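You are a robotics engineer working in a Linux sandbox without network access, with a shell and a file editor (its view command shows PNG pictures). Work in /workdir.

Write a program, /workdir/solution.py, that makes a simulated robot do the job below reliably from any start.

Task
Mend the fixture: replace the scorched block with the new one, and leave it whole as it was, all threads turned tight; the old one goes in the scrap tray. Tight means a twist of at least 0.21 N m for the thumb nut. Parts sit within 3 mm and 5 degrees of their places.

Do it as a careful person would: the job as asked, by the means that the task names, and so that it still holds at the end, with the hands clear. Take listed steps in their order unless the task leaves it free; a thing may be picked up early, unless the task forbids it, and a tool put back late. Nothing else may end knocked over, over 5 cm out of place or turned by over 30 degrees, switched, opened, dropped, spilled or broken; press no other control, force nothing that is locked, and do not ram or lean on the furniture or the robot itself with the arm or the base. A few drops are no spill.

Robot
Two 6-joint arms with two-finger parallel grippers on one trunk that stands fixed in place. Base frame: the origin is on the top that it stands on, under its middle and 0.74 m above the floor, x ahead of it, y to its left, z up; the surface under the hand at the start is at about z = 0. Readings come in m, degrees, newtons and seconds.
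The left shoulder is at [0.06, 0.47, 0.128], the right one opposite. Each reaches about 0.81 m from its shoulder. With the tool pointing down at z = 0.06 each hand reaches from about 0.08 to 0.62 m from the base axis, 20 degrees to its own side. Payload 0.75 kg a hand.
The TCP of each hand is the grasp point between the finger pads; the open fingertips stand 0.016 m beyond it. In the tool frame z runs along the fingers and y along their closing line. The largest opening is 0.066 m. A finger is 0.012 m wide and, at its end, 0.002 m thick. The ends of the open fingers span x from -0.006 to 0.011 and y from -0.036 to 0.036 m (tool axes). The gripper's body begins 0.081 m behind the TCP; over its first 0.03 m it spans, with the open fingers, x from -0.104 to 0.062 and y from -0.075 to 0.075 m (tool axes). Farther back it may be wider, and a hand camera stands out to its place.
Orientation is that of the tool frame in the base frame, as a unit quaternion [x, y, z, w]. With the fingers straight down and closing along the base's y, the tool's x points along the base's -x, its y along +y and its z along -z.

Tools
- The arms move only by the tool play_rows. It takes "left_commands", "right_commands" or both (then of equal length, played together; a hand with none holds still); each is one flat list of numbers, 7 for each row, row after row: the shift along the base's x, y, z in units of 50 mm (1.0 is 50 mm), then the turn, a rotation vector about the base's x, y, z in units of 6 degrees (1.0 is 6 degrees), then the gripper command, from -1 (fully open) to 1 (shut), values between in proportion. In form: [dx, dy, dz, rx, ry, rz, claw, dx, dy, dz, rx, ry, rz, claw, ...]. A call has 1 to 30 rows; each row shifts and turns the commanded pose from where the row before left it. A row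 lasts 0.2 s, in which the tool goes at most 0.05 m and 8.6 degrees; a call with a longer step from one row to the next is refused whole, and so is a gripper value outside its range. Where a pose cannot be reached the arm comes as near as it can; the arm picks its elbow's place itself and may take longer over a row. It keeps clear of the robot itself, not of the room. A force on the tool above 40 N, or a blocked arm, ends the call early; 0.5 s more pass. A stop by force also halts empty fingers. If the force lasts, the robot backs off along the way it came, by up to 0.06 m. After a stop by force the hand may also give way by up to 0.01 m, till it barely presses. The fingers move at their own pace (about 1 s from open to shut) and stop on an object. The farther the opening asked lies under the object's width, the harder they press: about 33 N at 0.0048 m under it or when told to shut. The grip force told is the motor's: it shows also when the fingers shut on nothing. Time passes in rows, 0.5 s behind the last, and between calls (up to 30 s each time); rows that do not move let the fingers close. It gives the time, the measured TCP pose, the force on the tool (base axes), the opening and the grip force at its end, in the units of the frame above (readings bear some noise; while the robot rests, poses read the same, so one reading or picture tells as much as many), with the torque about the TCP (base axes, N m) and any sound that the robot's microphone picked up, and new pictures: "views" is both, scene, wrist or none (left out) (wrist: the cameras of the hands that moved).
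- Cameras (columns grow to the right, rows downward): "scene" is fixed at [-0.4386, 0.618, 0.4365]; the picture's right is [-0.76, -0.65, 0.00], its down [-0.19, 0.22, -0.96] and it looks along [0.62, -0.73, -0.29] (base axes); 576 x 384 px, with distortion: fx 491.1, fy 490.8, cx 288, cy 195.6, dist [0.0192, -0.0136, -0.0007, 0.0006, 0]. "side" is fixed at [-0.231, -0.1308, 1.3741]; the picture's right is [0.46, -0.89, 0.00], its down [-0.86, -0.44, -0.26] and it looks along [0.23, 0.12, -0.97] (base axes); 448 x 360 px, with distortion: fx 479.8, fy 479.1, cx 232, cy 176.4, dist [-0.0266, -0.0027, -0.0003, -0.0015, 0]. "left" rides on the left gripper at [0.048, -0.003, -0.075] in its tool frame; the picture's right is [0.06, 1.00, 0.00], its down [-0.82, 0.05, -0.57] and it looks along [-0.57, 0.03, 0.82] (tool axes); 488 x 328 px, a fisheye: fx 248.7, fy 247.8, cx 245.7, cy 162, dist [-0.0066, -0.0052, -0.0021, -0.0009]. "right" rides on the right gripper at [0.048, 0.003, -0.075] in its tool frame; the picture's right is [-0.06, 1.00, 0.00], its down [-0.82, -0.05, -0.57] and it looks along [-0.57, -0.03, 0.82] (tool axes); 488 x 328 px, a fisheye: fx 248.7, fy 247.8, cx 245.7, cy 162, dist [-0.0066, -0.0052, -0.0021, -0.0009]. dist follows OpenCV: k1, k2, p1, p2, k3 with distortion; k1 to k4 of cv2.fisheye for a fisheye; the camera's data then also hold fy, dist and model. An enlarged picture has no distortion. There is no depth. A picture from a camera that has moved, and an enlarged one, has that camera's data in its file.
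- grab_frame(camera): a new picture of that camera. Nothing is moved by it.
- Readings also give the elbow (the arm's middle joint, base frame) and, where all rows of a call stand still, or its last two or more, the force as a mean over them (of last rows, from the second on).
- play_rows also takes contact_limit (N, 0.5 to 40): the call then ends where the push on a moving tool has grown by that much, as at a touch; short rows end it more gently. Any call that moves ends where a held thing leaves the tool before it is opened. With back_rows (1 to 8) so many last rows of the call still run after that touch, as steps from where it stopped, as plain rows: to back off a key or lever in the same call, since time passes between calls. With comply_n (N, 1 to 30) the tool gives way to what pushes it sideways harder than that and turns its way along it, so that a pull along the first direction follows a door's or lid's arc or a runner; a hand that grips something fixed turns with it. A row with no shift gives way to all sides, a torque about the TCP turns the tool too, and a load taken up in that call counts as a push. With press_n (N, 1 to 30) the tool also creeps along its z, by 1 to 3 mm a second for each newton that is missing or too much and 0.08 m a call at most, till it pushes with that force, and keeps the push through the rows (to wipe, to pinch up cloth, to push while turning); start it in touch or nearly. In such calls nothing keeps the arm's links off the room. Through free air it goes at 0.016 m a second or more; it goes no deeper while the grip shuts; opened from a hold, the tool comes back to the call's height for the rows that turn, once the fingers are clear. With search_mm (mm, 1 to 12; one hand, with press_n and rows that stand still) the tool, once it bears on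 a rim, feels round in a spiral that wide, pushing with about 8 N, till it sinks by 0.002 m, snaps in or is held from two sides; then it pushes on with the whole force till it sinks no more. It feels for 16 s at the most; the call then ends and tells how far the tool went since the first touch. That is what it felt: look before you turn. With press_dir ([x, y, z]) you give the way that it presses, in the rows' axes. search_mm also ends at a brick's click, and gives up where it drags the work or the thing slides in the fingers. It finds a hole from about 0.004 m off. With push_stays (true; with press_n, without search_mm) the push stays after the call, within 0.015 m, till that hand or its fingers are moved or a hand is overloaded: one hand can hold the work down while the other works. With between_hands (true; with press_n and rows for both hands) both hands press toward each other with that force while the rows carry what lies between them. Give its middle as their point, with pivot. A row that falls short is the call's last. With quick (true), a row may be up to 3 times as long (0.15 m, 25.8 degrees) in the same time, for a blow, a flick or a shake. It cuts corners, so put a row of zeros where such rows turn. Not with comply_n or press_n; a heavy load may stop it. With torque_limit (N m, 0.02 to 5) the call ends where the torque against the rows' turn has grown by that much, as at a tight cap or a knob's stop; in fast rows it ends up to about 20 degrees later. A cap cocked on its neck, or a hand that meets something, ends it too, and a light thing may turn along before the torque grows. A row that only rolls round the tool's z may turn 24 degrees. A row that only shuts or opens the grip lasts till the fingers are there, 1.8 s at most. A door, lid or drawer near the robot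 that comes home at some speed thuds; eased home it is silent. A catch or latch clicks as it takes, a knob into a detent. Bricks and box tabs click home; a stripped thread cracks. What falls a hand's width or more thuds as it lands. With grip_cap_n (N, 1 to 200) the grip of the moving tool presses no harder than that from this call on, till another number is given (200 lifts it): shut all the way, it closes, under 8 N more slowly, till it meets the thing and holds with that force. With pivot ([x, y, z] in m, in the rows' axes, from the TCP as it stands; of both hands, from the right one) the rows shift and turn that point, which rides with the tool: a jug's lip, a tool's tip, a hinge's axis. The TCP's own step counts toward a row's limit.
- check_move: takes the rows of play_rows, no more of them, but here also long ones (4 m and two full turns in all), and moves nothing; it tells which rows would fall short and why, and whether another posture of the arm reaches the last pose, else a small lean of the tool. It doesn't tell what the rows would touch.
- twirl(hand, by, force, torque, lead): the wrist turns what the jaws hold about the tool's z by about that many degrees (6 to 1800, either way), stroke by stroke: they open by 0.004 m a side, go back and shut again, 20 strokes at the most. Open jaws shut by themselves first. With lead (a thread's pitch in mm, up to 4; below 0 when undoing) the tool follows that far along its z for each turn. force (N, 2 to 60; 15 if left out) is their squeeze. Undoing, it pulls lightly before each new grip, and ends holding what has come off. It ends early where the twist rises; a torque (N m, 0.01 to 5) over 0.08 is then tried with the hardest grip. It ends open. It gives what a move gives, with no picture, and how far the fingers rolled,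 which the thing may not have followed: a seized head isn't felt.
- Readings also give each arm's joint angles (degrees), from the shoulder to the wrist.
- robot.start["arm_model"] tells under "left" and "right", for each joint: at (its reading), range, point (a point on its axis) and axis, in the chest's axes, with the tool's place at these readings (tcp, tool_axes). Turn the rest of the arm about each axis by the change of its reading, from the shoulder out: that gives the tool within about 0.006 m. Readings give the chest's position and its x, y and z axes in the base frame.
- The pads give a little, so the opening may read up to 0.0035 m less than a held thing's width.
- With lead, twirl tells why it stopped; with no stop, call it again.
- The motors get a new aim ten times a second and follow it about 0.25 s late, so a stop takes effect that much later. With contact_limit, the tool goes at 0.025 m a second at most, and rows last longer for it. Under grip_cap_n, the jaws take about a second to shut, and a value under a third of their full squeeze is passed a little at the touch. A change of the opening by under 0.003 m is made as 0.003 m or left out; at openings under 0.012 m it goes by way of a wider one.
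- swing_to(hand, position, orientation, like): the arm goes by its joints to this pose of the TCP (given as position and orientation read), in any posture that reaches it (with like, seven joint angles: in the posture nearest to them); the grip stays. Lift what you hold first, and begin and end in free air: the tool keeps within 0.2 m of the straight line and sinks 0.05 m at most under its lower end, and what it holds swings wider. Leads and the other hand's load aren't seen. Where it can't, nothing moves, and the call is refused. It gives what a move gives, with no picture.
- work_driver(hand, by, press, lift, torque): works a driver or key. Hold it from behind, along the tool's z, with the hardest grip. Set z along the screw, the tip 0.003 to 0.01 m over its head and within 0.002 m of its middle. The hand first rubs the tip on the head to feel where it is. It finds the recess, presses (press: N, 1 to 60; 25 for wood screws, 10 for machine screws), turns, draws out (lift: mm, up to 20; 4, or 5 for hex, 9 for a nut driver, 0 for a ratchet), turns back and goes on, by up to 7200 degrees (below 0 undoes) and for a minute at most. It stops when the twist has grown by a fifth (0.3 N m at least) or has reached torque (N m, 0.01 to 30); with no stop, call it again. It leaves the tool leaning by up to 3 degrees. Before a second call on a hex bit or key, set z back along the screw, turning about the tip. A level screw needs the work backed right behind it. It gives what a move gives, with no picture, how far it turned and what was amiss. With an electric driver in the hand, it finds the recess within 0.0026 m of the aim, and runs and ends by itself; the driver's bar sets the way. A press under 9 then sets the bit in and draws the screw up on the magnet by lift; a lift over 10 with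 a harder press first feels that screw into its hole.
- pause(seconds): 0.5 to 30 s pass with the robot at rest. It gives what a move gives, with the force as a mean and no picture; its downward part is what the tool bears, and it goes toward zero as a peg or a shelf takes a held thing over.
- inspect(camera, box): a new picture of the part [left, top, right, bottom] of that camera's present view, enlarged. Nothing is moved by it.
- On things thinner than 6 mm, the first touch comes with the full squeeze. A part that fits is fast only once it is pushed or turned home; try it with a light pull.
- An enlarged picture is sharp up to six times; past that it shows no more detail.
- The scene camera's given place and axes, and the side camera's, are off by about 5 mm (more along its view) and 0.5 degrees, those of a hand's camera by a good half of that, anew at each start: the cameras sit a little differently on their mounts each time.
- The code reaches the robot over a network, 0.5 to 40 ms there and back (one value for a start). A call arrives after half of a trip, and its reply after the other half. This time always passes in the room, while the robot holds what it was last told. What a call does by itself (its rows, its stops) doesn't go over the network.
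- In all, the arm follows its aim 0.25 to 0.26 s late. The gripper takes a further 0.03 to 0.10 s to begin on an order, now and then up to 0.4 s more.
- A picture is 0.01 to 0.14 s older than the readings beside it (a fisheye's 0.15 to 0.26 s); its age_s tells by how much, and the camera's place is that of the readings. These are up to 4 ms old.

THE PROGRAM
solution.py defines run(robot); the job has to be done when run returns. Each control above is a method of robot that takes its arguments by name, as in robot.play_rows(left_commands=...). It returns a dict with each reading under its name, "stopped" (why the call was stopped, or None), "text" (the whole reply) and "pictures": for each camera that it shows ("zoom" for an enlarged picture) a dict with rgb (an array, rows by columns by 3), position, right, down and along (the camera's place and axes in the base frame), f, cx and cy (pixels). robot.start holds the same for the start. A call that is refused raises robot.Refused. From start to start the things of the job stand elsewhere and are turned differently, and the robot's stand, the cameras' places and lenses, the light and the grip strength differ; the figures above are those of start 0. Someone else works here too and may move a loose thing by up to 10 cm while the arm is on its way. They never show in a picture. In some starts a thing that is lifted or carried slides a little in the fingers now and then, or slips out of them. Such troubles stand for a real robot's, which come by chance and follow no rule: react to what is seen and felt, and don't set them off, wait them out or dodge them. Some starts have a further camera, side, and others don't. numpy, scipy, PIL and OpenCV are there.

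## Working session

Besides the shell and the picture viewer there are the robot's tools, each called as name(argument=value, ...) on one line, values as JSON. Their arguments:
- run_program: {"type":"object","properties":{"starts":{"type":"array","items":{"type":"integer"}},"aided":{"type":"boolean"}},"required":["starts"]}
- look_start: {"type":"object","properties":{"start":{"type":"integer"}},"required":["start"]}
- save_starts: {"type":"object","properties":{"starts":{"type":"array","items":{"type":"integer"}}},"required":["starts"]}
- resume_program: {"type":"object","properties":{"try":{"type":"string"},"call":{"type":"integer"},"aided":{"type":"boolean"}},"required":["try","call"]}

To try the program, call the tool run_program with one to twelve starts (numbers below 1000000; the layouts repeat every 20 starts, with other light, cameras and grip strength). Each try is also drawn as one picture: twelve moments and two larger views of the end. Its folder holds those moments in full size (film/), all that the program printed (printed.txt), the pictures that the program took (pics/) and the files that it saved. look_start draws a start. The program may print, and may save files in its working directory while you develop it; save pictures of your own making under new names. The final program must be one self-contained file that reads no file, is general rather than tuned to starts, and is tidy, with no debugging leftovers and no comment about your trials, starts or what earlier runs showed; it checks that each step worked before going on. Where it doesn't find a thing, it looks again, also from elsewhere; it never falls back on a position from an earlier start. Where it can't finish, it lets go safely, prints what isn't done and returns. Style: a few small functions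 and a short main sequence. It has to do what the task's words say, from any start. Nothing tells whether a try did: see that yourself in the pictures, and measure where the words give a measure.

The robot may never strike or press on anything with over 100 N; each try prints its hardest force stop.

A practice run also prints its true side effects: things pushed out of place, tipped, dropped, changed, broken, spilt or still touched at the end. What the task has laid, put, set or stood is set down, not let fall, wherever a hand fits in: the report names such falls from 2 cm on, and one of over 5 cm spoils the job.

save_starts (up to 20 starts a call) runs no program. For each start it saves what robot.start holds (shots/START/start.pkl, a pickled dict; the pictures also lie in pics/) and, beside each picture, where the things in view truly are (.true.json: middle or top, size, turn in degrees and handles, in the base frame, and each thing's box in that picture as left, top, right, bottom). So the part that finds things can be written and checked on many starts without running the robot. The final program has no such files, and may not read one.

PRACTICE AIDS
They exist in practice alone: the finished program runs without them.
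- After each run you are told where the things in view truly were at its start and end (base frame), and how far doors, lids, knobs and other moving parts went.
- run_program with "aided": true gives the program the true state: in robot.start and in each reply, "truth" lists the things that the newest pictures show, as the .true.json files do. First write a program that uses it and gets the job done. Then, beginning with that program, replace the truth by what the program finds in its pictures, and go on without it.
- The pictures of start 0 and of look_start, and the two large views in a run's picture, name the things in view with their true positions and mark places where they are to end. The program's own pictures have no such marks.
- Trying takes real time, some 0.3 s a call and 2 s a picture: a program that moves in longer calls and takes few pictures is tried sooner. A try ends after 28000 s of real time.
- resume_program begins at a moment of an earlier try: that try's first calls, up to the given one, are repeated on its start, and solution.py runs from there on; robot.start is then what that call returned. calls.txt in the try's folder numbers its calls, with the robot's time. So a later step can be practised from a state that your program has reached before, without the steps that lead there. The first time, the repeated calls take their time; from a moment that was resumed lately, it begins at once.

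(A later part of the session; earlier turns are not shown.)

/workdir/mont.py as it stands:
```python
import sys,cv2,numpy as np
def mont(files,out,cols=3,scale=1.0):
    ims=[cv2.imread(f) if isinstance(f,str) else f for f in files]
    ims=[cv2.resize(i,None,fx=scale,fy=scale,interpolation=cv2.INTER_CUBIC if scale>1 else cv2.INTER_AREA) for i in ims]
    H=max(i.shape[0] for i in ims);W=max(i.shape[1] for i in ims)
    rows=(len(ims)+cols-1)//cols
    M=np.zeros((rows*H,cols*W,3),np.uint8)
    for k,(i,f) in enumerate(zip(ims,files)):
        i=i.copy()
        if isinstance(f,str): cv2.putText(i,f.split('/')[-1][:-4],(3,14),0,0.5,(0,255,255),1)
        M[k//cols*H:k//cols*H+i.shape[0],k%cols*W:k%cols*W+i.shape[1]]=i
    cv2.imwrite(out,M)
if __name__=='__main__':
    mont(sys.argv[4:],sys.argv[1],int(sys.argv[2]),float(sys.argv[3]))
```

```bash
cd /workdir && head -75 runs/003_start5/printed.txt | cut -c1-220; ls runs/003_start5/pics/*.png; python3 mont.py tmp/m.png 3 1.1 $(ls runs/003_start5/pics/*.png | tail -n +5)
```

```text
right cmd [   0. -200.    0.] moved [   2.4 -198.2    3. ] pos [0.2674, -0.312, 0.2964] [-0.002, 1.0, -0.003, -0.004] F [2.5, 2.0, 1.6] t 2.1 None real 1.86
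t: 2.1
left_position: [0.2744, 0.0896, 0.2934]
left_orientation: [0.003, 1.0, 0.009, -0.004]
left_force: [-2.9, 5.1, -3.8]
left_torque: [-0.14, -0.03, -0.04]
left_gripper_width: 0.066
left_gripper_force: 0.1
left_joint angles: [60.6, 20.1, 0.0, 49.6, 0.0, 111.4, 60.3]
left_elbow: [0.1379, 0.3309, 0.389]
right_position: [0.2674, -0.312, 0.2964]
right_orientation: [-0.002, 1.0, -0.003, -0.004]
right_force: [2.5, 2.0, 1.6]
right_torque: [0.05, -0.09, -0.06]
right_gripper_width: 0.066
right_gripper_force: 0.0
right_joint angles: [37.3, -17.0, 0.0, 94.8, 0.1, 102.7, 37.0]
right_elbow: [0.036, -0.489, 0.4319]
right joints allow a turn about the tool's z of: [130.0, -210.0]
chest position: [-0.0001, -0.0, 0.128]
chest axes: [[1.0, 0.0, 0.0], [0.0, 1.0, 0.0], [0.0, 0.0, 1.0]]
['stopped', 'text', 't', 'left_position', 'left_orientation', 'left_force', 'left_torque', 'left_gripper_width', 'left_gripper_force', 'left_joint angles', 'left_elbow', 'right_position', 'right_orientation', 'right_forc
left cmd [0 0 0] moved [0.  0.  0.1] pos [0.2744, 0.0896, 0.2935] [0.003, 1.0, 0.009, -0.004] F [-2.4, 4.4, -3.5] t 3.0 None real 0.73
left cmd [-104.4  -11.6  -73.5] moved [-103.3  -11.8  -77.9] pos [0.1711, 0.0778, 0.2156] [0.004, 1.0, 0.016, -0.004] F [2.3, -7.1, 2.0] t 5.2 None real 3.23
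t: 5.2
left_position: [0.1711, 0.0778, 0.2156]
left_orientation: [0.004, 1.0, 0.016, -0.004]
left_force: [2.3, -7.1, 2.0]
left_torque: [0.14, 0.06, -0.04]
left_gripper_width: 0.066
left_gripper_force: 0.0
left_joint angles: [74.2, 10.7, 0.0, 78.7, 0.0, 92.5, 73.8]
left_elbow: [0.0911, 0.3601, 0.4121]
right_position: [0.2667, -0.3123, 0.2954]
right_orientation: [-0.002, 1.0, -0.003, -0.004]
right_force: [1.9, 1.6, 1.8]
right_torque: [0.04, -0.09, 0.01]
right_gripper_width: 0.066
right_gripper_force: 0.0
right_joint angles: [37.3, -17.1, 0.0, 95.0, 0.1, 102.8, 37.0]
right_elbow: [0.0349, -0.489, 0.4322]
left joints allow a turn about the tool's z of: [240.0, -100.0]
chest position: [-0.0001, -0.0, 0.128]
chest axes: [[1.0, 0.0, 0.0], [0.0, 1.0, 0.0], [0.0, 0.0, 1.0]]
left cmd [0 0 0] moved [-0.1  0.2 -0.2] pos [0.171, 0.078, 0.2154] [0.004, 1.0, 0.016, -0.004] F [2.2, -6.0, 1.9] t 5.9 None real 1.13
left cmd [0 0 0] moved [0.  0.1 0. ] pos [0.171, 0.0781, 0.2154] [0.004, 1.0, 0.016, -0.004] F [0.8, -6.1, 2.7] t 6.6 None real 0.68
left cmd [0 0 0] moved [0.  0.1 0.1] pos [0.171, 0.0782, 0.2155] [0.004, 1.0, 0.016, -0.004] F [0.8, -5.2, 1.8] t 7.3 None real 0.62
left cmd [1. 0. 0.] moved [0. 0. 0.] pos [0.171, 0.0782, 0.2155] [0.004, 1.0, 0.016, -0.003] F [0.8, -2.9, -0.7] t 8.0 None real 0.63
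left cmd [1. 0. 0.] moved [0.  0.  0.2] pos [0.171, 0.0782, 0.2157] [0.004, 1.0, 0.016, -0.003] F [0.6, -0.9, -1.3] t 8.7 None real 0.71
left cmd [1. 0. 0.] moved [0.6 0.1 0.1] pos [0.1716, 0.0783, 0.2158] [0.003, 1.0, 0.015, -0.003] F [0.6, -0.9, -0.6] t 9.4 None real 0.68
left cmd [1. 0. 0.] moved [0.6 0.2 0.2] pos [0.1722, 0.0785, 0.216] [0.003, 1.0, 0.015, -0.003] F [0.2, -2.1, 0.1] t 10.2 None real 0.64
left cmd [1. 0. 0.] moved [ 0.6  0.2 -0.2] pos [0.1728, 0.0787, 0.2158] [0.003, 1.0, 0.015, -0.003] F [0.7, -1.6, -0.1] t 10.9 None real 0.67
left cmd [1. 0. 0.] moved [1.  0.3 0.6] pos [0.1738, 0.079, 0.2164] [0.003, 1.0, 0.015, -0.003] F [-0.6, 0.7, -1.6] t 11.6 None real 1.33
left cmd [-1.  0.  0.] moved [0.1 0.  0.1] pos [0.1739, 0.079, 0.2165] [0.003, 1.0, 0.015, -0.003] F [1.4, -0.8, -1.2] t 12.3 None real 0.70
left cmd [-1.  0.  0.] moved [0.  0.  0.1] pos [0.1739, 0.079, 0.2166] [0.003, 1.0, 0.014, -0.003] F [-0.4, 0.2, -0.9] t 13.0 None real 0.84
left cmd [-1.  0.  0.] moved [0.  0.  0.2] pos [0.1739, 0.079, 0.2168] [0.003, 1.0, 0.014, -0.003] F [0.0, -1.3, -0.6] t 13.7 None real 0.63
left cmd [-1.  0.  0.] moved [-1.6 -0.4 -0.1] pos [0.1723, 0.0786, 0.2167] [0.003, 1.0, 0.014, -0.003] F [0.4, -2.0, -0.1] t 14.4 None real 0.62
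left cmd [-1.  0.  0.] moved [-0.3 -0.1  0.1] pos [0.172, 0.0785, 0.2168] [0.003, 1.0, 0.014, -0.003] F [1.6, -3.7, 1.9] t 15.2 None real 0.61
left cmd [-1.  0.  0.] moved [-1.1 -0.3 -0.3] pos [0.1709, 0.0782, 0.2165] [0.003, 1.0, 0.014, -0.003] F [0.5, -3.3, 1.4] t 15.9 None real 0.69
left cmd [0. 1. 0.] moved [0. 0. 0.] pos [0.1709, 0.0782, 0.2165] [0.003, 1.0, 0.014, -0.003] F [1.8, -4.7, 2.3] t 16.6 None real 0.67
left cmd [0. 1. 0.] moved [-0.2  1.1 -0.9] pos [0.1707, 0.0793, 0.2156] [0.003, 1.0, 0.016, -0.004] F [2.6, -6.7, 2.0] t 17.3 None real 1.38
left cmd [0. 1. 0.] moved [-0.1  0.8  0.8] pos [0.1706, 0.0801, 0.2164] [0.003, 1.0, 0.015, -0.003] F [1.7, -6.2, 1.7] t 18.0 None real 0.85
left cmd [0. 1. 0.] moved [-0.3  1.1 -0.1] pos [0.1703, 0.0812, 0.2163] [0.003, 1.0, 0.016, -0.003] F [2.4, -6.3, 1.9] t 18.7 None real 0.79
left cmd [0. 1. 0.] moved [-0.5  1.1 -0.2] pos [0.1698, 0.0823, 0.2161] [0.003, 1.0, 0.016, -0.003] F [1.9, -5.8, 2.1] t 19.4 None real 0.84
left cmd [0. 1. 0.] moved [-0.2  1.2  0.2] pos [0.1696, 0.0835, 0.2163] [0.003, 1.0, 0.016, -0.003] F [1.3, -5.1, 2.4] t 20.1 None real 0.78
left cmd [ 0. -1.  0.] moved [0.  0.  0.1] pos [0.1696, 0.0835, 0.2164] [0.003, 1.0, 0.016, -0.003] F [0.8, -3.4, -0.3] t 20.9 None real 0.67
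left cmd [ 0. -1.  0.] moved [0.  0.  0.1] pos [0.1696, 0.0835, 0.2165] [0.003, 1.0, 0.016, -0.003] F [-0.1, -1.0, -0.7] t 21.6 None real 0.59
left cmd [ 0. -1.  0.] moved [0.  0.  0.1] pos [0.1696, 0.0835, 0.2166] [0.003, 1.0, 0.015, -0.003] F [-0.3, -1.2, -0.9] t 22.3 None real 0.59
left cmd [ 0. -1.  0.] moved [ 0.2 -0.3  0.3] pos [0.1698, 0.0832, 0.2169] [0.003, 1.0, 0.015, -0.003] F [-0.7, 1.3, -1.7] t 23.0 None real 1.20
left cmd [ 0. -1.  0.] moved [ 0.1 -0.7  1.4] pos [0.1699, 0.0825, 0.2183] [0.003, 1.0, 0.012, -0.003] F [-1.2, 3.3, -2.3] t 23.7 None real 0.70
left cmd [ 0. -1.  0.] moved [ 0.2 -1.3  1.9] pos [0.1701, 0.0812, 0.2202] [0.003, 1.0, 0.01, -0.002] F [-0.7, 5.2, -2.3] t 24.4 None real 0.71
left cmd [0. 0. 1.] moved [ 0.1 -0.1  0.2] pos [0.1702, 0.0811, 0.2204] [0.003, 1.0, 0.01, -0.002] F [-1.1, 3.9, -2.8] t 25.1 None real 0.55
left cmd [0. 0. 1.] moved [-0.3  0.3  0.9] pos [0.1699, 0.0814, 0.2213] [0.003, 1.0, 0.01, -0.002] F [-0.8, 3.7, -1.4] t 25.8 None real 0.56
left cmd [0. 0. 1.] moved [ 0.4 -0.6  2.2] pos [0.1703, 0.0808, 0.2235] [0.003, 1.0, 0.009, -0.002] F [-1.8, 4.9, -1.5] t 26.6 None real 0.59
left cmd [0. 0. 1.] moved [-0.2  0.4  0.1] pos [0.1701, 0.0812, 0.2236] [0.003, 1.0, 0.009, -0.002] F [-1.5, 3.1, -2.6] t 27.3 None real 0.56
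runs/003_start5/pics/000_left.png
runs/003_start5/pics/000_right.png
runs/003_start5/pics/000_scene.png
runs/003_start5/pics/000_side.png
runs/003_start5/pics/003_left.png
runs/003_start5/pics/048_left.png
runs/003_start5/pics/048_scene.png
runs/003_start5/pics/049_zoom.png
runs/003_start5/pics/050_zoom.png
runs/003_start5/pics/051_zoom.png
runs/003_start5/pics/052_left.png
runs/003_start5/pics/053_left.png
runs/003_start5/pics/054_zoom.png
```

View /workdir/tmp/m.png

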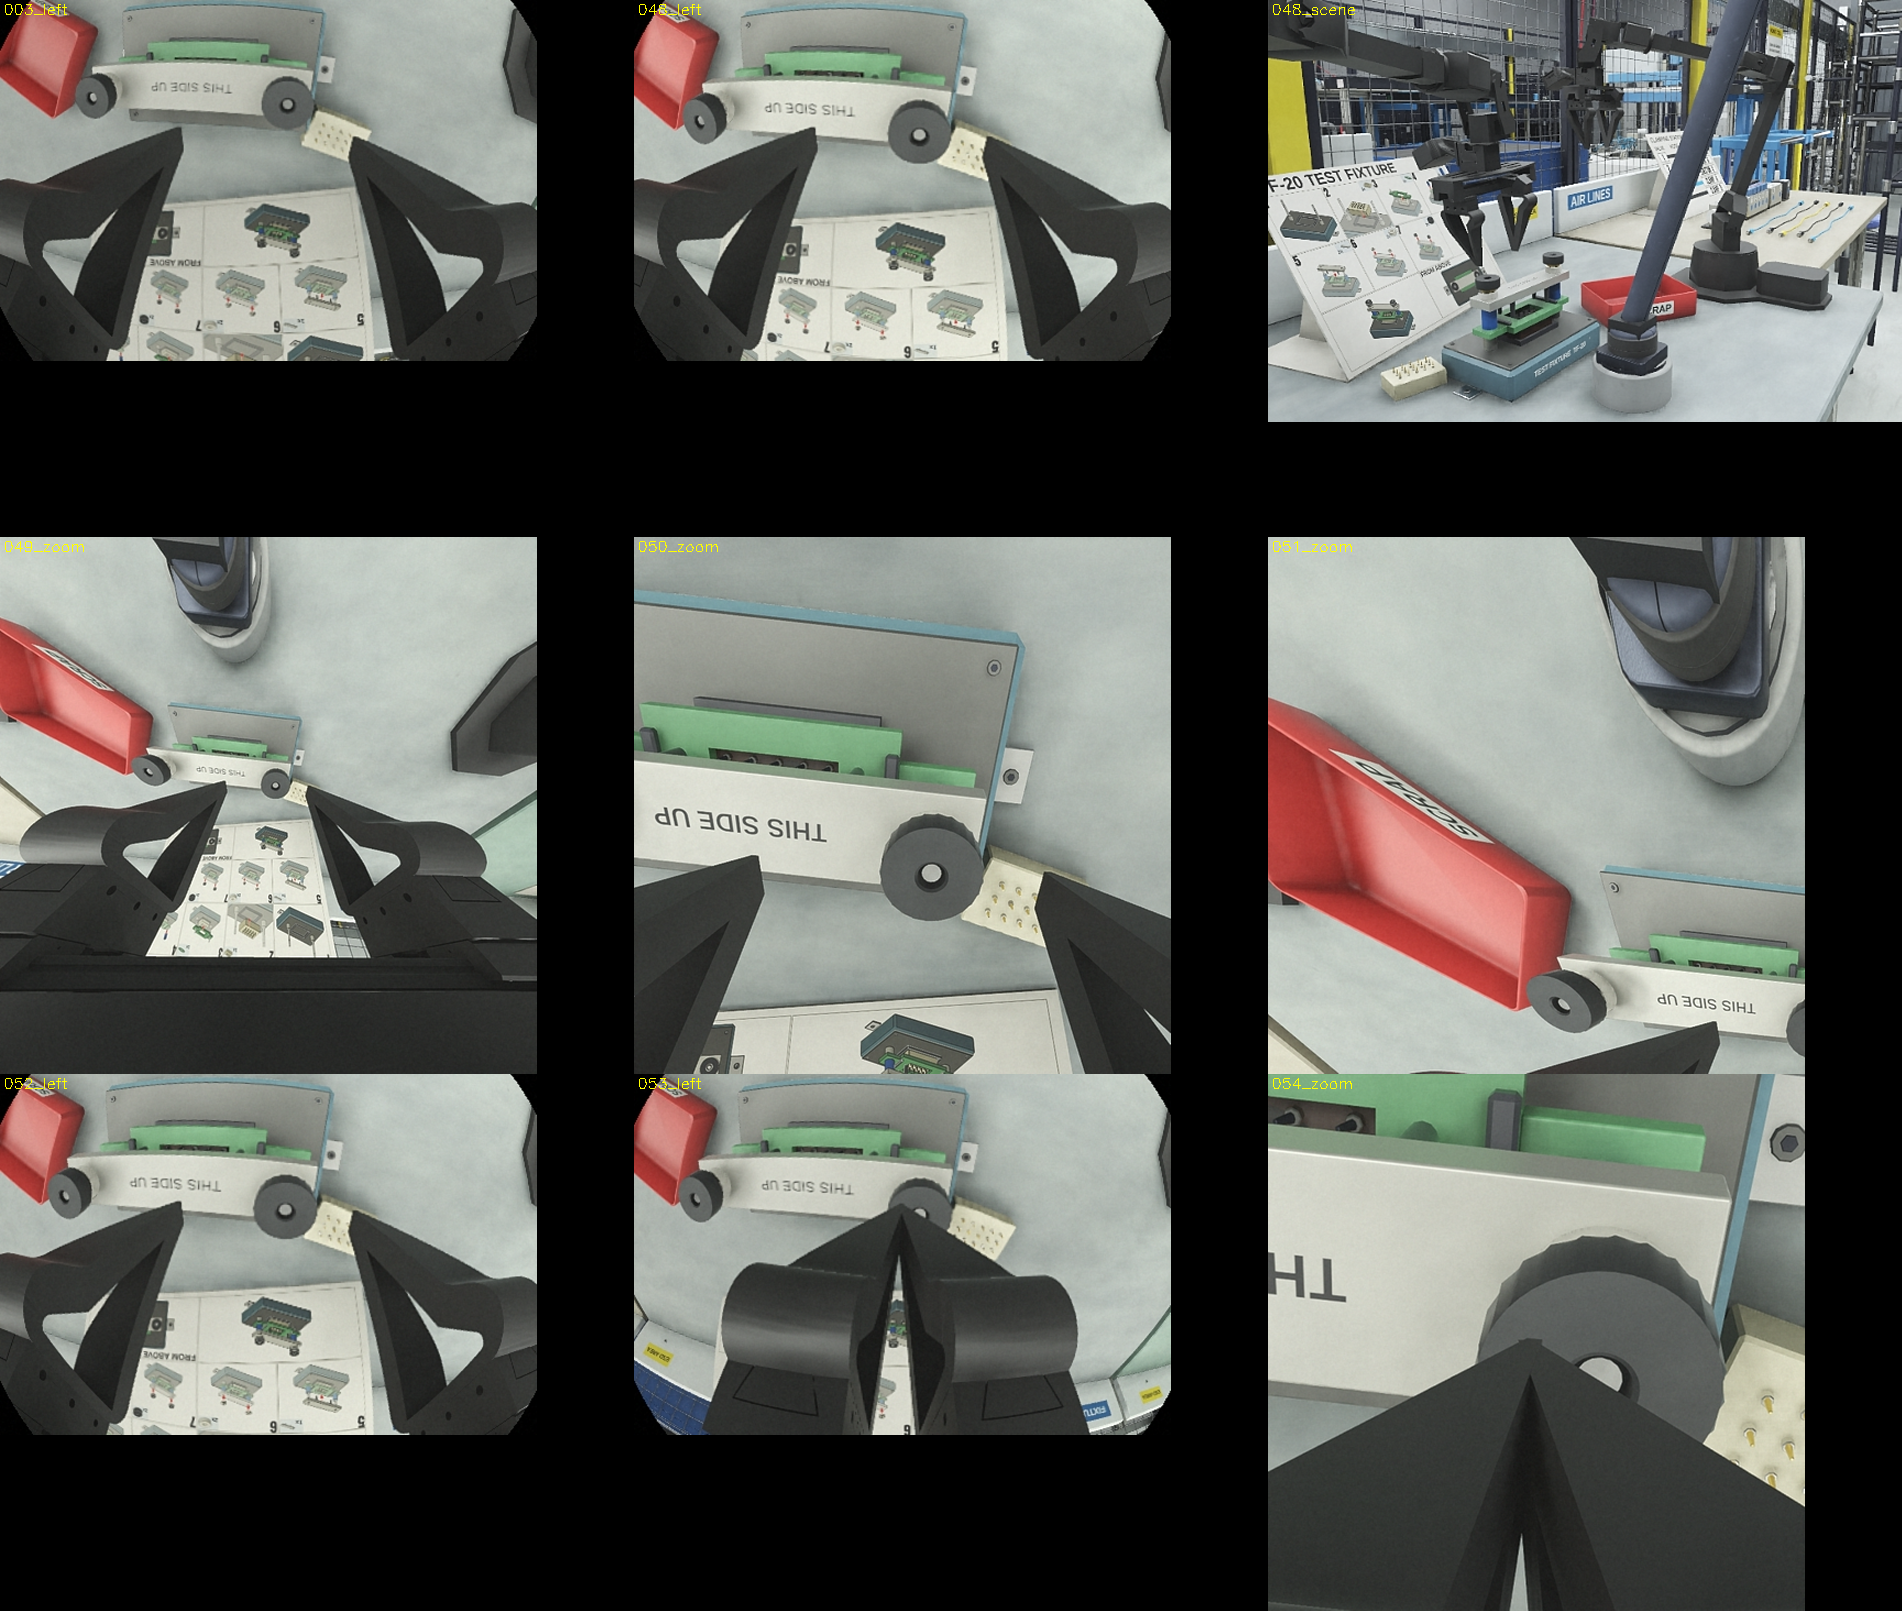

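```bash
cd /workdir && python3 -c "
import pickle,json,cv2,numpy as np
from scipy.spatial.transform import Rotation as Rot
np.set_printoptions(precision=4,suppress=True,linewidth=200)
ims=[]
for s in range(20):
    d=pickle.load(open(f'shots/{s}/start.pkl','rb'))
    for h in ['left','right']:
        p=d['pictures'][h]
        R=np.array(d['arm_model'][h]['tool_axes']).T
        R=Rot.from_quat(d[h+'_orientation']).as_matrix()
        if s<6: print(s,h,R.T@(p['position']-d[h+'_position']),R.T@p['right'],R.T@p['along'],p['f'],p['fy'],p['cx'],p['cy'],p['dist'])
    ims.append(cv2.resize(d['pictures']['left']['rgb'][80:200,120:370,::-1],None,fx=1.6,fy=1.6))
cv2.imwrite('tmp/m.png',np.vstack([np.hstack(ims[i*4:i*4+4]) for i in range(5)]))
"
```

```text
0 left [ 0.0479 -0.0033 -0.0755] [0.061  0.9981 0.0014] [-0.5741  0.0338  0.8181] 248.7 247.8 245.7 162.0 [-0.0066 -0.0052 -0.0021 -0.0009]
0 right [ 0.0465  0.0039 -0.0752] [-0.0605  0.9981  0.0015] [-0.573  -0.0359  0.8188] 248.7 247.8 245.7 162.0 [-0.0066 -0.0052 -0.0021 -0.0009]
1 left [ 0.0478 -0.0024 -0.0753] [ 0.059   0.9983 -0.0007] [-0.5726  0.0344  0.8191] 248.7 247.8 245.7 162.0 [-0.0066 -0.0052 -0.0021 -0.0009]
1 right [ 0.0471  0.0021 -0.0755] [-0.062   0.9981 -0.0002] [-0.5732 -0.0354  0.8186] 248.7 247.8 245.7 162.0 [-0.0066 -0.0052 -0.0021 -0.0009]
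2 left [ 0.0473 -0.0028 -0.0751] [0.0575 0.9983 0.0001] [-0.5738  0.0329  0.8184] 248.7 247.8 245.7 162.0 [-0.0066 -0.0052 -0.0021 -0.0009]
2 right [ 0.0483  0.0034 -0.0752] [-0.061   0.9981  0.0013] [-0.5728 -0.0361  0.8189] 248.7 247.8 245.7 162.0 [-0.0066 -0.0052 -0.0021 -0.0009]
3 left [ 0.0477 -0.0033 -0.0755] [ 0.0602  0.9982 -0.0007] [-0.5755  0.0352  0.8172] 248.7 247.8 245.7 162.0 [-0.0066 -0.0052 -0.0021 -0.0009]
3 right [ 0.0478  0.004  -0.0754] [-0.0601  0.9981 -0.0003] [-0.5748 -0.0343  0.8176] 248.7 247.8 245.7 162.0 [-0.0066 -0.0052 -0.0021 -0.0009]
4 left [ 0.0479 -0.0034 -0.0754] [ 0.0598  0.9983 -0.0017] [-0.5747  0.0358  0.8176] 248.7 247.8 245.7 162.0 [-0.0066 -0.0052 -0.0021 -0.0009]
4 right [ 0.0465  0.0035 -0.0756] [-0.0606  0.9982 -0.0004] [-0.5728 -0.0344  0.819 ] 248.7 247.8 245.7 162.0 [-0.0066 -0.0052 -0.0021 -0.0009]
5 left [ 0.0477 -0.0033 -0.0753] [ 0.0606  0.9982 -0.0001] [-0.5743  0.035   0.8179] 248.7 247.8 245.7 162.0 [-0.0066 -0.0052 -0.0021 -0.0009]
5 right [ 0.0471  0.0042 -0.0756] [-0.0601  0.9981  0.0006] [-0.5736 -0.035   0.8183] 248.7 247.8 245.7 162.0 [-0.0066 -0.0052 -0.0021 -0.0009]
```

View /workdir/tmp/m.png

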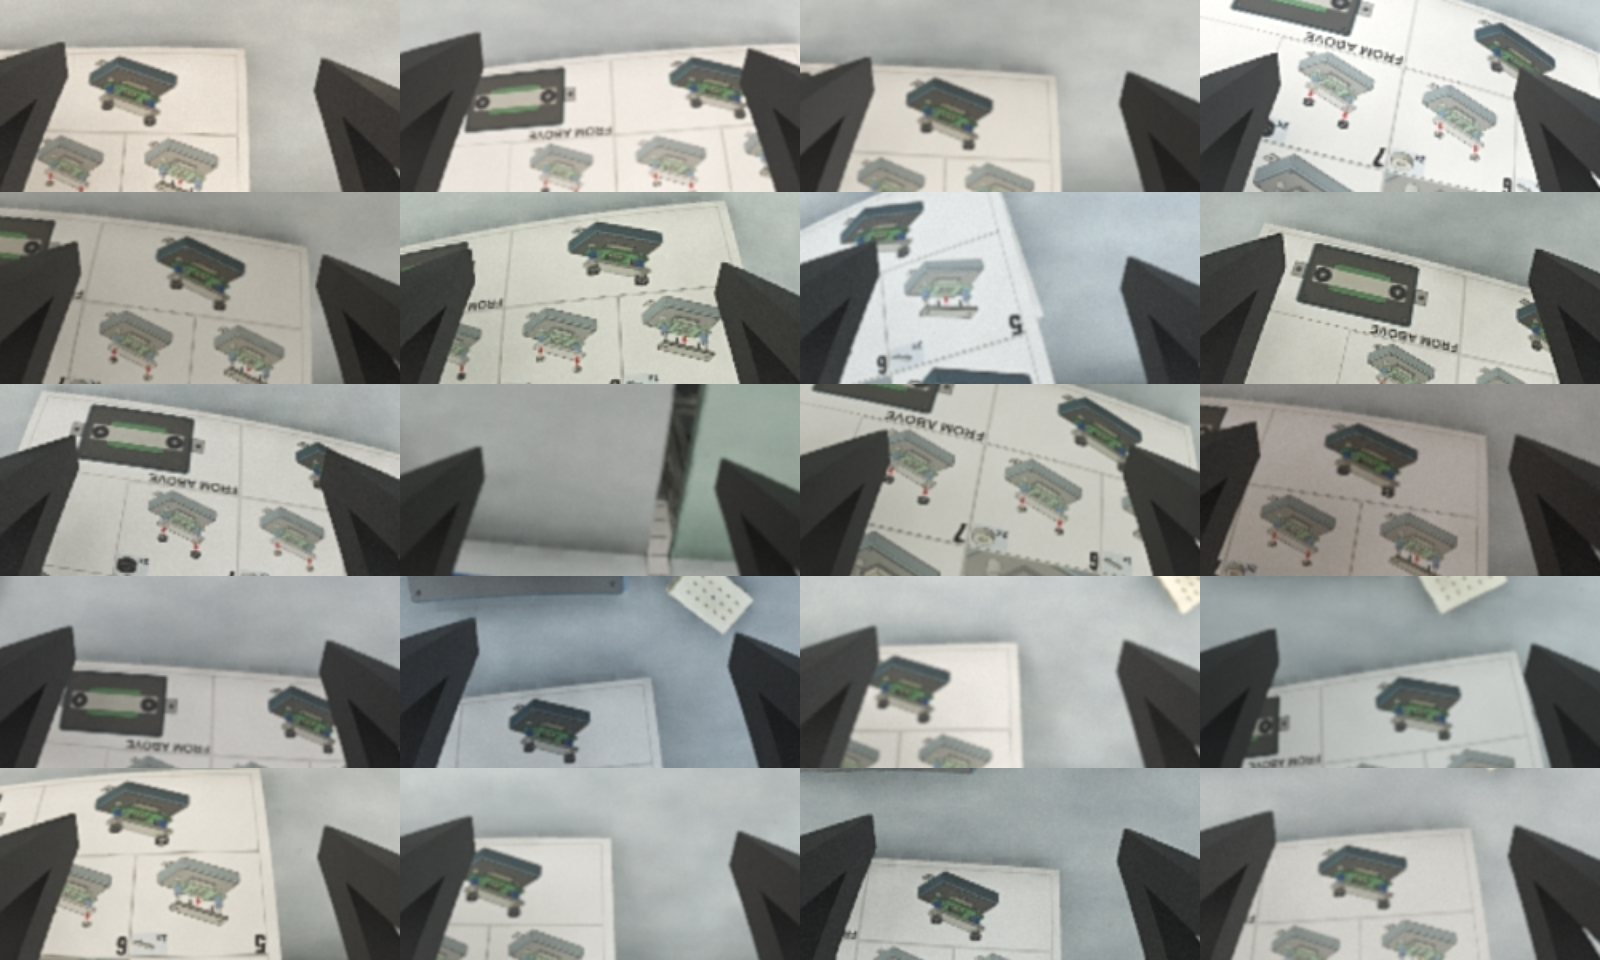

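```bash
cd /workdir && mkdir -p src && cat > src/kin0.py <<'EOF'
import numpy as np, cv2, pickle, time, json
from scipy.spatial.transform import Rotation as Rot
np.set_printoptions(precision=4,suppress=True,linewidth=200)

def pose(p=(0,0,0), R=None):
    T=np.eye(4); T[:3,3]=p
    if R is not None: T[:3,:3]=R
    return T
def rot(v): return cv2.Rodrigues(np.asarray(v,float))[0]
def rotvec(R): return Rot.from_matrix(R).as_rotvec()
def yaw(deg): return rot([0,0,np.radians(deg)])
inv=np.linalg.inv
DOWN=np.diag([-1.,1,-1])

class Log:
    def __init__(s,robot): s.r=robot; s.start=robot.start; s.Refused=robot.Refused; s.log=[]; s.n=0
    def __getattr__(s,name):
        def f(**k):
            o=getattr(s.r,name)(**k); s.n+=1
            s.log.append((name,k,o)); return o
        return f
    def save(s,name='log.pkl'): pickle.dump((s.start,s.log),open(name,'wb'))

class Arm:
    def __init__(s,robot,hand):
        s.robot,s.hand=robot,hand
        m=robot.start['arm_model'][hand]; k=[0,1,3,4,5,6]
        s.q0=np.radians(m['at'])[k]; s.pt=np.array(m['point'])[k]+robot.start['chest position']; s.ax=np.array(m['axis'])[k]
        s.ax/=np.linalg.norm(s.ax,axis=1)[:,None]
        s.T0=pose(np.array(m['tcp'])+robot.start['chest position'],Rot.from_matrix(np.array(m['tool_axes']).T).as_matrix())
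        s.q=s.q0.copy(); s.take(robot.start); s.cmd=s.T.copy(); s.claw=-1
    def fk(s,q):
        R,t=np.eye(3),np.zeros(3); P=[];A=[]
        for p,a,d in zip(s.pt,s.ax,q-s.q0):
            P.append(R@p+t);A.append(R@a)
            r=rot(a*d); t=t+R@(p-r@p); R=R@r
        T=pose(t,R)@s.T0; A=np.array(A)
        return T,np.vstack([np.cross(A,T[:3,3]-np.array(P)).T,A.T])
    def ik(s,T,q=None):
        q=(s.q if q is None else q).copy()
        for _ in range(40):
            F,J=s.fk(q); e=np.r_[T[:3,3]-F[:3,3],rotvec(T[:3,:3]@F[:3,:3].T)]
            if np.abs(e).max()<1e-6: break
            d=np.linalg.solve(J.T@J+1e-6*np.eye(6),J.T@e); q+=d*min(1,.3/np.abs(d).max())
        return q
    def take(s,o):
        h=s.hand; s.o=o
        s.T=pose(o[h+'_position'],Rot.from_quat(o[h+'_orientation']).as_matrix())
        s.q=s.ik(s.T,np.radians(o[h+'_joint angles'])[[0,1,3,4,5,6]])
        s.width=o[h+'_gripper_width']; s.force=np.array(o[h+'_force']); s.torque=np.array(o[h+'_torque'])
    def play(s,poses,**k):
        for i in range(0,len(poses),30):
            rows=[]
            for T in poses[i:i+30]:
                rows+=[*((T[:3,3]-s.cmd[:3,3])/.05),*(np.degrees(rotvec(T[:3,:3]@s.cmd[:3,:3].T))/6),s.claw]; s.cmd=T
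            o=s.robot.play_rows(**{s.hand+'_commands':[float(x) for x in rows]},**k); s.take(o)
            if o['stopped']: print('STOPPED',o['stopped']); break
        return o
    def line(s,T,step=.03,ang=7,hold=0,**k):
        d=T[:3,3]-s.cmd[:3,3]; w=rotvec(T[:3,:3]@s.cmd[:3,:3].T)
        n=int(max(1,np.ceil(np.linalg.norm(d)/step),np.ceil(np.degrees(np.linalg.norm(w))/ang)))
        return s.play([pose(s.cmd[:3,3]+d*i/n,rot(w*i/n)@s.cmd[:3,:3]) for i in range(1,n+1)]+[T]*hold,**k)
    def grip(s,c,**k):
        s.claw=c; return s.play([s.cmd],**k)
EOF
cat > src/exp1.py <<'EOF'
def run(robot):
    robot=Log(robot)
    try: main(robot)
    finally: robot.save()
def main(robot):
    L,R=Arm(robot,'left'),Arm(robot,'right')
    F=np.array([t for t in robot.start['truth'] if t['name']=='nest plate'][0]['centre'])*[1,1,0]
    R.line(pose([0.12,-0.27,0.25],yaw(60)@DOWN)); L.line(pose([0.12,0.27,0.25],yaw(-60)@DOWN))
    for A in (L,R):
        for c in (-1,-0.3,0.5,1):
            A.grip(c); print(A.hand,c,A.width,A.o[A.hand+'_gripper_force'],A.o['t'])
            robot.inspect(camera=A.hand,box=[94,30,394,320])
        A.grip(-1)
    for P in ([0,0.068,0.2],[-0.1,0.22,0.08]):
        L.line(pose(F+[P[0],P[1],0.22],yaw(-90)@DOWN))
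        L.line(pose(F+P,yaw(-90)@DOWN))
        qc=L.ik(L.cmd)
        for j in range(6):
            for d,n in ((2,2),(.2,1),(.2,1),(-2.4,2),(-2,6),(-.2,1),(2.2,6)):
                qs=[qc+np.eye(6)[j]*np.radians(d)*i/n for i in range(1,n+1)]; qc=qs[-1]
                L.play([L.fk(q)[0] for q in qs])
                J=L.fk(L.q)[1]
                print(j,'%5.1f'%d,n,'err',np.degrees(qc-L.q).round(2),'tau',(J.T@np.r_[L.force,L.torque]).round(2))
EOF
cat src/kin0.py src/exp1.py > solution.py
```

```text
(no output)
```

run_program(starts=[5,14], aided=true)

```text
start 5: the program ran to its end; ended at 111 s after 108 calls; force stops 0; side effects: none; picture: runs/004_start5/film.png
truly, at the start (base frame, m): new block middle [0.243, 0.146, 0.016], turned -104.0 degrees; nest plate middle [0.17, 0.01, 0.073], turned -90.0 degrees; pressure bridge middle [0.17, 0.01, 0.099], turned -90.0 degrees; spacer sleeve middle [0.17, 0.078, 0.09], turned -90.0 degrees; thrust collar middle [0.17, 0.078, 0.121], turned -90.0 degrees; spacer sleeve middle [0.17, -0.058, 0.09], turned -90.0 degrees; thrust collar middle [0.17, -0.058, 0.121], turned -90.0 degrees; thumb nut middle [0.17, 0.078, 0.134], turned -90.0 degrees; thumb nut middle [0.17, -0.058, 0.134], turned -90.0 degrees; scorched block middle [0.17, 0.01, 0.06], turned -90.0 degrees; scrap bin top [0.134, -0.25, 0.004], turned -122.0 degrees; leaflet middle [0.461, 0.009, 0.133], turned -77.0 degrees; scrap tray middle [0.134, -0.25, 0.023], turned -122.0 degrees
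truly, at the end (base frame, m): new block middle [0.243, 0.146, 0.016], turned -104.0 degrees; nest plate middle [0.17, 0.01, 0.073], turned -90.0 degrees; pressure bridge middle [0.17, 0.01, 0.099], turned -90.0 degrees; thrust collar middle [0.17, 0.078, 0.121], turned -90.0 degrees; spacer sleeve middle [0.17, -0.058, 0.09], turned -90.0 degrees; thrust collar middle [0.17, -0.058, 0.121], turned -90.0 degrees; thumb nut middle [0.17, 0.078, 0.134], turned -90.0 degrees; thumb nut middle [0.17, -0.058, 0.134], turned -90.0 degrees; scorched block middle [0.17, 0.01, 0.06], turned -90.0 degrees; scrap bin top [0.134, -0.25, 0.004], turned -122.0 degrees; scrap tray middle [0.134, -0.25, 0.023], turned -122.0 degrees
 -1.37  1.27] tau [-0.24 -0.59 -1.21 -0.21 -0.38 -0.01]
2   0.2 1 err [ 0.58  1.58  0.11 -1.09 -1.38  1.13] tau [-0.18 -0.42 -1.19 -0.13 -0.53 -0.  ]
2  -2.4 2 err [ 0.78  1.61 -0.51 -1.29 -1.33  1.58] tau [-0.14  0.16  1.15 -0.19  0.47 -0.01]
2  -2.0 6 err [ 0.72  1.52 -0.79 -1.38 -1.51  1.55] tau [ 0.16  0.14  0.75  0.08  0.52 -0.03]
2  -0.2 1 err [ 0.71  1.53 -0.51 -1.42 -1.35  1.55] tau [ 0.13  0.45  1.39  0.04  0.51 -0.01]
2   2.2 6 err [ 0.87  1.55  0.09 -1.51 -1.4   1.61] tau [ 0.03 -0.28 -0.55  0.08 -0.09  0.  ]
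3   2.0 2 err [ 0.65  1.54  0.08 -1.17 -1.46  1.55] tau [ 0.1  -0.18 -0.61 -0.03 -0.28 -0.05]
3   0.2 1 err [ 0.62  1.56  0.06 -0.97 -1.47  1.53] tau [-0.07  0.04  0.28 -0.11  0.11 -0.03]
3   0.2 1 err [ 0.68  1.57  0.02 -1.15 -1.45  1.52] tau [ 0.17 -0.1   0.57 -0.    0.33 -0.07]
3  -2.4 2 err [ 0.87  1.42  0.09 -1.87 -1.46  1.95] tau [-0.11 -0.23 -0.02  0.    0.18  0.03]
3  -2.0 6 err [ 0.67  1.49 -0.   -1.64 -1.31  1.46] tau [ 0.07 -0.17 -0.03  0.17  0.13  0.06]
3  -0.2 1 err [ 0.67  1.48 -0.02 -1.84 -1.29  1.62] tau [ 0.03 -0.25 -0.03  0.06  0.14  0.03]
3   2.2 6 err [ 0.62  1.41 -0.02 -1.03 -1.36  1.45] tau [ 0.03 -0.29 -0.66 -0.02 -0.13 -0.02]
4   2.0 2 err [ 0.59  1.44  0.   -1.11 -0.88  1.28] tau [-0.09 -0.06 -0.69 -0.13 -0.56 -0.01]
4   0.2 1 err [ 0.59  1.5  -0.06 -1.09 -0.84  1.28] tau [ 0.14 -0.15 -0.72  0.1  -0.47 -0.03]
4   0.2 1 err [ 0.68  1.41 -0.01 -1.14 -1.17  1.54] tau [ 0.02 -0.02 -0.25  0.03 -0.31 -0.01]
4  -2.4 2 err [ 0.73  1.4   0.   -1.35 -2.05  1.7 ] tau [ 0.17  0.08  0.17  0.13  0.23 -0.01]
4  -2.0 6 err [ 0.77  1.4   0.01 -1.53 -1.62  1.38] tau [-0.12 -0.09 -0.33 -0.   -0.02  0.05]
4  -0.2 1 err [ 0.75  1.35 -0.01 -1.54 -1.75  1.36] tau [-0.13 -0.22  0.25 -0.07  0.44 -0.01]
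4   2.2 6 err [ 0.7   1.37 -0.01 -1.41 -1.19  1.23] tau [-0.17 -0.34 -1.   -0.12 -0.58 -0.  ]
5   2.0 2 err [ 0.54  1.42 -0.07 -1.22 -1.14  1.36] tau [ 0.15  0.08 -0.01  0.18 -0.19  0.04]
5   0.2 1 err [ 0.58  1.36 -0.02 -1.31 -1.22  1.32] tau [ 0.24  0.02 -0.69  0.11 -0.47 -0.03]
5   0.2 1 err [ 0.58  1.38 -0.04 -1.31 -1.22  1.52] tau [ 0.04  0.16 -0.28 -0.03 -0.29 -0.03]
5  -2.4 2 err [ 0.61  1.44 -0.09 -1.41 -1.17  1.47] tau [-0.01  0.15  0.16 -0.12 -0.05 -0.04]
5  -2.0 6 err [ 0.52  1.32 -0.07 -1.21 -1.24  1.22] tau [ 0.07 -0.04 -0.07 -0.02 -0.03 -0.02]
5  -0.2 1 err [ 0.52  1.33 -0.09 -1.21 -1.25  1.02] tau [ 0.13 -0.03 -0.15  0.02 -0.07 -0.01]
5   2.2 6 err [ 0.61  1.34 -0.09 -1.4  -1.24  1.94] tau [ 0.04 -0.14 -0.28 -0.05 -0.06 -0.04]

start 14: the program ran to its end; ended at 113 s after 108 calls; force stops 0; side effects: none; picture: runs/004_start14/film.png
truly, at the start (base frame, m): new block middle [0.305, 0.245, 0.016], turned -135.0 degrees; nest plate middle [0.22, -0.04, 0.073], turned -90.0 degrees; pressure bridge middle [0.22, -0.04, 0.099], turned -90.0 degrees; spacer sleeve middle [0.22, 0.028, 0.09], turned -90.0 degrees; thrust collar middle [0.22, 0.028, 0.121], turned -90.0 degrees; spacer sleeve middle [0.22, -0.108, 0.09], turned -90.0 degrees; thrust collar middle [0.22, -0.108, 0.121], turned -90.0 degrees; thumb nut middle [0.22, 0.028, 0.134], turned -90.0 degrees; thumb nut middle [0.22, -0.108, 0.134], turned -90.0 degrees; scorched block middle [0.22, -0.04, 0.06], turned -90.0 degrees; scrap bin top [0.249, -0.276, 0.004], turned -61.0 degrees; leaflet middle [0.509, -0.113, 0.133], turned -86.0 degrees; scrap tray middle [0.249, -0.276, 0.023], turned -61.0 degrees
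truly, at the end (base frame, m): new block middle [0.305, 0.245, 0.016], turned -135.0 degrees; nest plate middle [0.22, -0.04, 0.073], turned -90.0 degrees; pressure bridge middle [0.22, -0.04, 0.099], turned -90.0 degrees; thrust collar middle [0.22, 0.028, 0.121], turned -90.0 degrees; spacer sleeve middle [0.22, -0.108, 0.09], turned -90.0 degrees; thrust collar middle [0.22, -0.108, 0.121], turned -90.0 degrees; thumb nut middle [0.22, 0.028, 0.134], turned -90.0 degrees; thumb nut middle [0.22, -0.108, 0.134], turned -90.0 degrees; scorched block middle [0.22, -0.04, 0.06], turned -90.0 degrees; scrap bin top [0.249, -0.276, 0.004], turned -61.0 degrees; scrap tray middle [0.249, -0.276, 0.023], turned -61.0 degrees; leaflet middle [0.509, -0.113, 0.133], turned -86.0 degrees
 -1.26  1.46] tau [ 0.07 -0.68 -0.98  0.09 -0.28  0.02]
2   0.2 1 err [ 0.48  1.55 -0.19 -1.09 -1.08  1.19] tau [ 0.23 -0.1  -0.35  0.13 -0.17 -0.01]
2  -2.4 2 err [ 0.51  1.33 -0.68 -1.08 -1.28  1.13] tau [-0.08  0.6   1.68 -0.03  0.65  0.01]
2  -2.0 6 err [ 0.58  1.06 -0.35 -0.97 -1.49  1.36] tau [ 0.09  0.1   1.42 -0.09  0.81 -0.05]
2  -0.2 1 err [ 0.6   1.08 -0.55 -1.01 -1.35  1.41] tau [ 0.13  0.42  0.87 -0.02  0.41 -0.04]
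2   2.2 6 err [ 0.58  1.07  0.12 -1.06 -1.15  1.1 ] tau [-0.35 -0.08 -1.22 -0.17 -0.87  0.03]
3   2.0 2 err [ 0.57  1.08  0.02 -0.69 -1.37  0.99] tau [-0.08 -0.22 -0.98 -0.09 -0.59 -0.02]
3   0.2 1 err [ 0.66  1.06  0.03 -0.67 -1.4   1.09] tau [-0.   -0.33 -0.96 -0.04 -0.49 -0.03]
3   0.2 1 err [ 0.67  1.09  0.   -1.05 -1.36  1.46] tau [-0.02 -0.52 -0.95 -0.04 -0.33 -0.02]
3  -2.4 2 err [ 0.65  0.98  0.02 -1.41 -1.45  1.5 ] tau [ 0.03 -0.33 -1.    0.1  -0.31  0.02]
3  -2.0 6 err [ 0.71  1.1  -0.1  -1.44 -1.3   1.32] tau [-0.14 -0.25 -0.75  0.01 -0.37  0.04]
3  -0.2 1 err [ 0.75  1.04 -0.06 -1.71 -1.38  1.65] tau [ 0.07 -0.07 -0.88  0.1  -0.4   0.02]
3   2.2 6 err [ 0.71  1.06 -0.13 -1.09 -1.15  1.4 ] tau [-0.17 -0.26 -0.45 -0.17 -0.27 -0.03]
4   2.0 2 err [ 0.78  1.03 -0.13 -1.17 -0.97  1.5 ] tau [-0.02 -0.12 -0.19  0.07 -0.21  0.02]
4   0.2 1 err [ 0.77  1.07 -0.17 -1.17 -0.76  1.49] tau [-0.22 -0.08 -0.54 -0.04 -0.43  0.04]
4   0.2 1 err [ 0.66  1.03 -0.12 -1.01 -1.2   1.3 ] tau [-0.06 -0.01  0.37 -0.01  0.07  0.01]
4  -2.4 2 err [ 0.72  1.09 -0.17 -1.25 -1.59  1.82] tau [-0.04  0.1   0.19 -0.07  0.2  -0.01]
4  -2.0 6 err [ 0.65  1.08 -0.14 -0.98 -1.72  0.98] tau [-0.21  0.23  0.36 -0.06  0.24  0.  ]
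4  -0.2 1 err [ 0.71  1.11 -0.16 -1.11 -1.46  1.11] tau [-0.05 -0.18 -0.68 -0.1  -0.22 -0.06]
4   2.2 6 err [ 0.62  1.04 -0.1  -1.13 -0.99  1.34] tau [-0.3   0.05  0.19 -0.19 -0.02 -0.  ]
5   2.0 2 err [ 0.58  1.1  -0.17 -0.98 -1.19  1.12] tau [-0.07 -0.21 -0.74 -0.09 -0.37  0.  ]
5   0.2 1 err [ 0.55  1.02 -0.1  -0.95 -1.33  1.26] tau [ 0.44 -0.32 -0.91  0.24 -0.43  0.01]
5   0.2 1 err [ 0.62  1.06 -0.18 -1.06 -1.24  1.1 ] tau [-0.21 -0.16 -0.95 -0.15 -0.57 -0.02]
5  -2.4 2 err [ 0.53  1.04 -0.14 -0.94 -1.32  0.67] tau [ 0.05 -0.16 -0.24  0.   -0.14 -0.  ]
5  -2.0 6 err [ 0.55  1.14 -0.26 -0.97 -1.16  0.65] tau [-0.1  -0.   -0.01 -0.12 -0.06 -0.02]
5  -0.2 1 err [ 0.53  1.05 -0.18 -0.93 -1.31  0.57] tau [-0.33  0.06  0.2  -0.2   0.02 -0.  ]
5   2.2 6 err [ 0.64  1.1  -0.24 -1.07 -1.49  1.81] tau [-0.07  0.03 -0.13 -0.05 -0.25  0.01]
```

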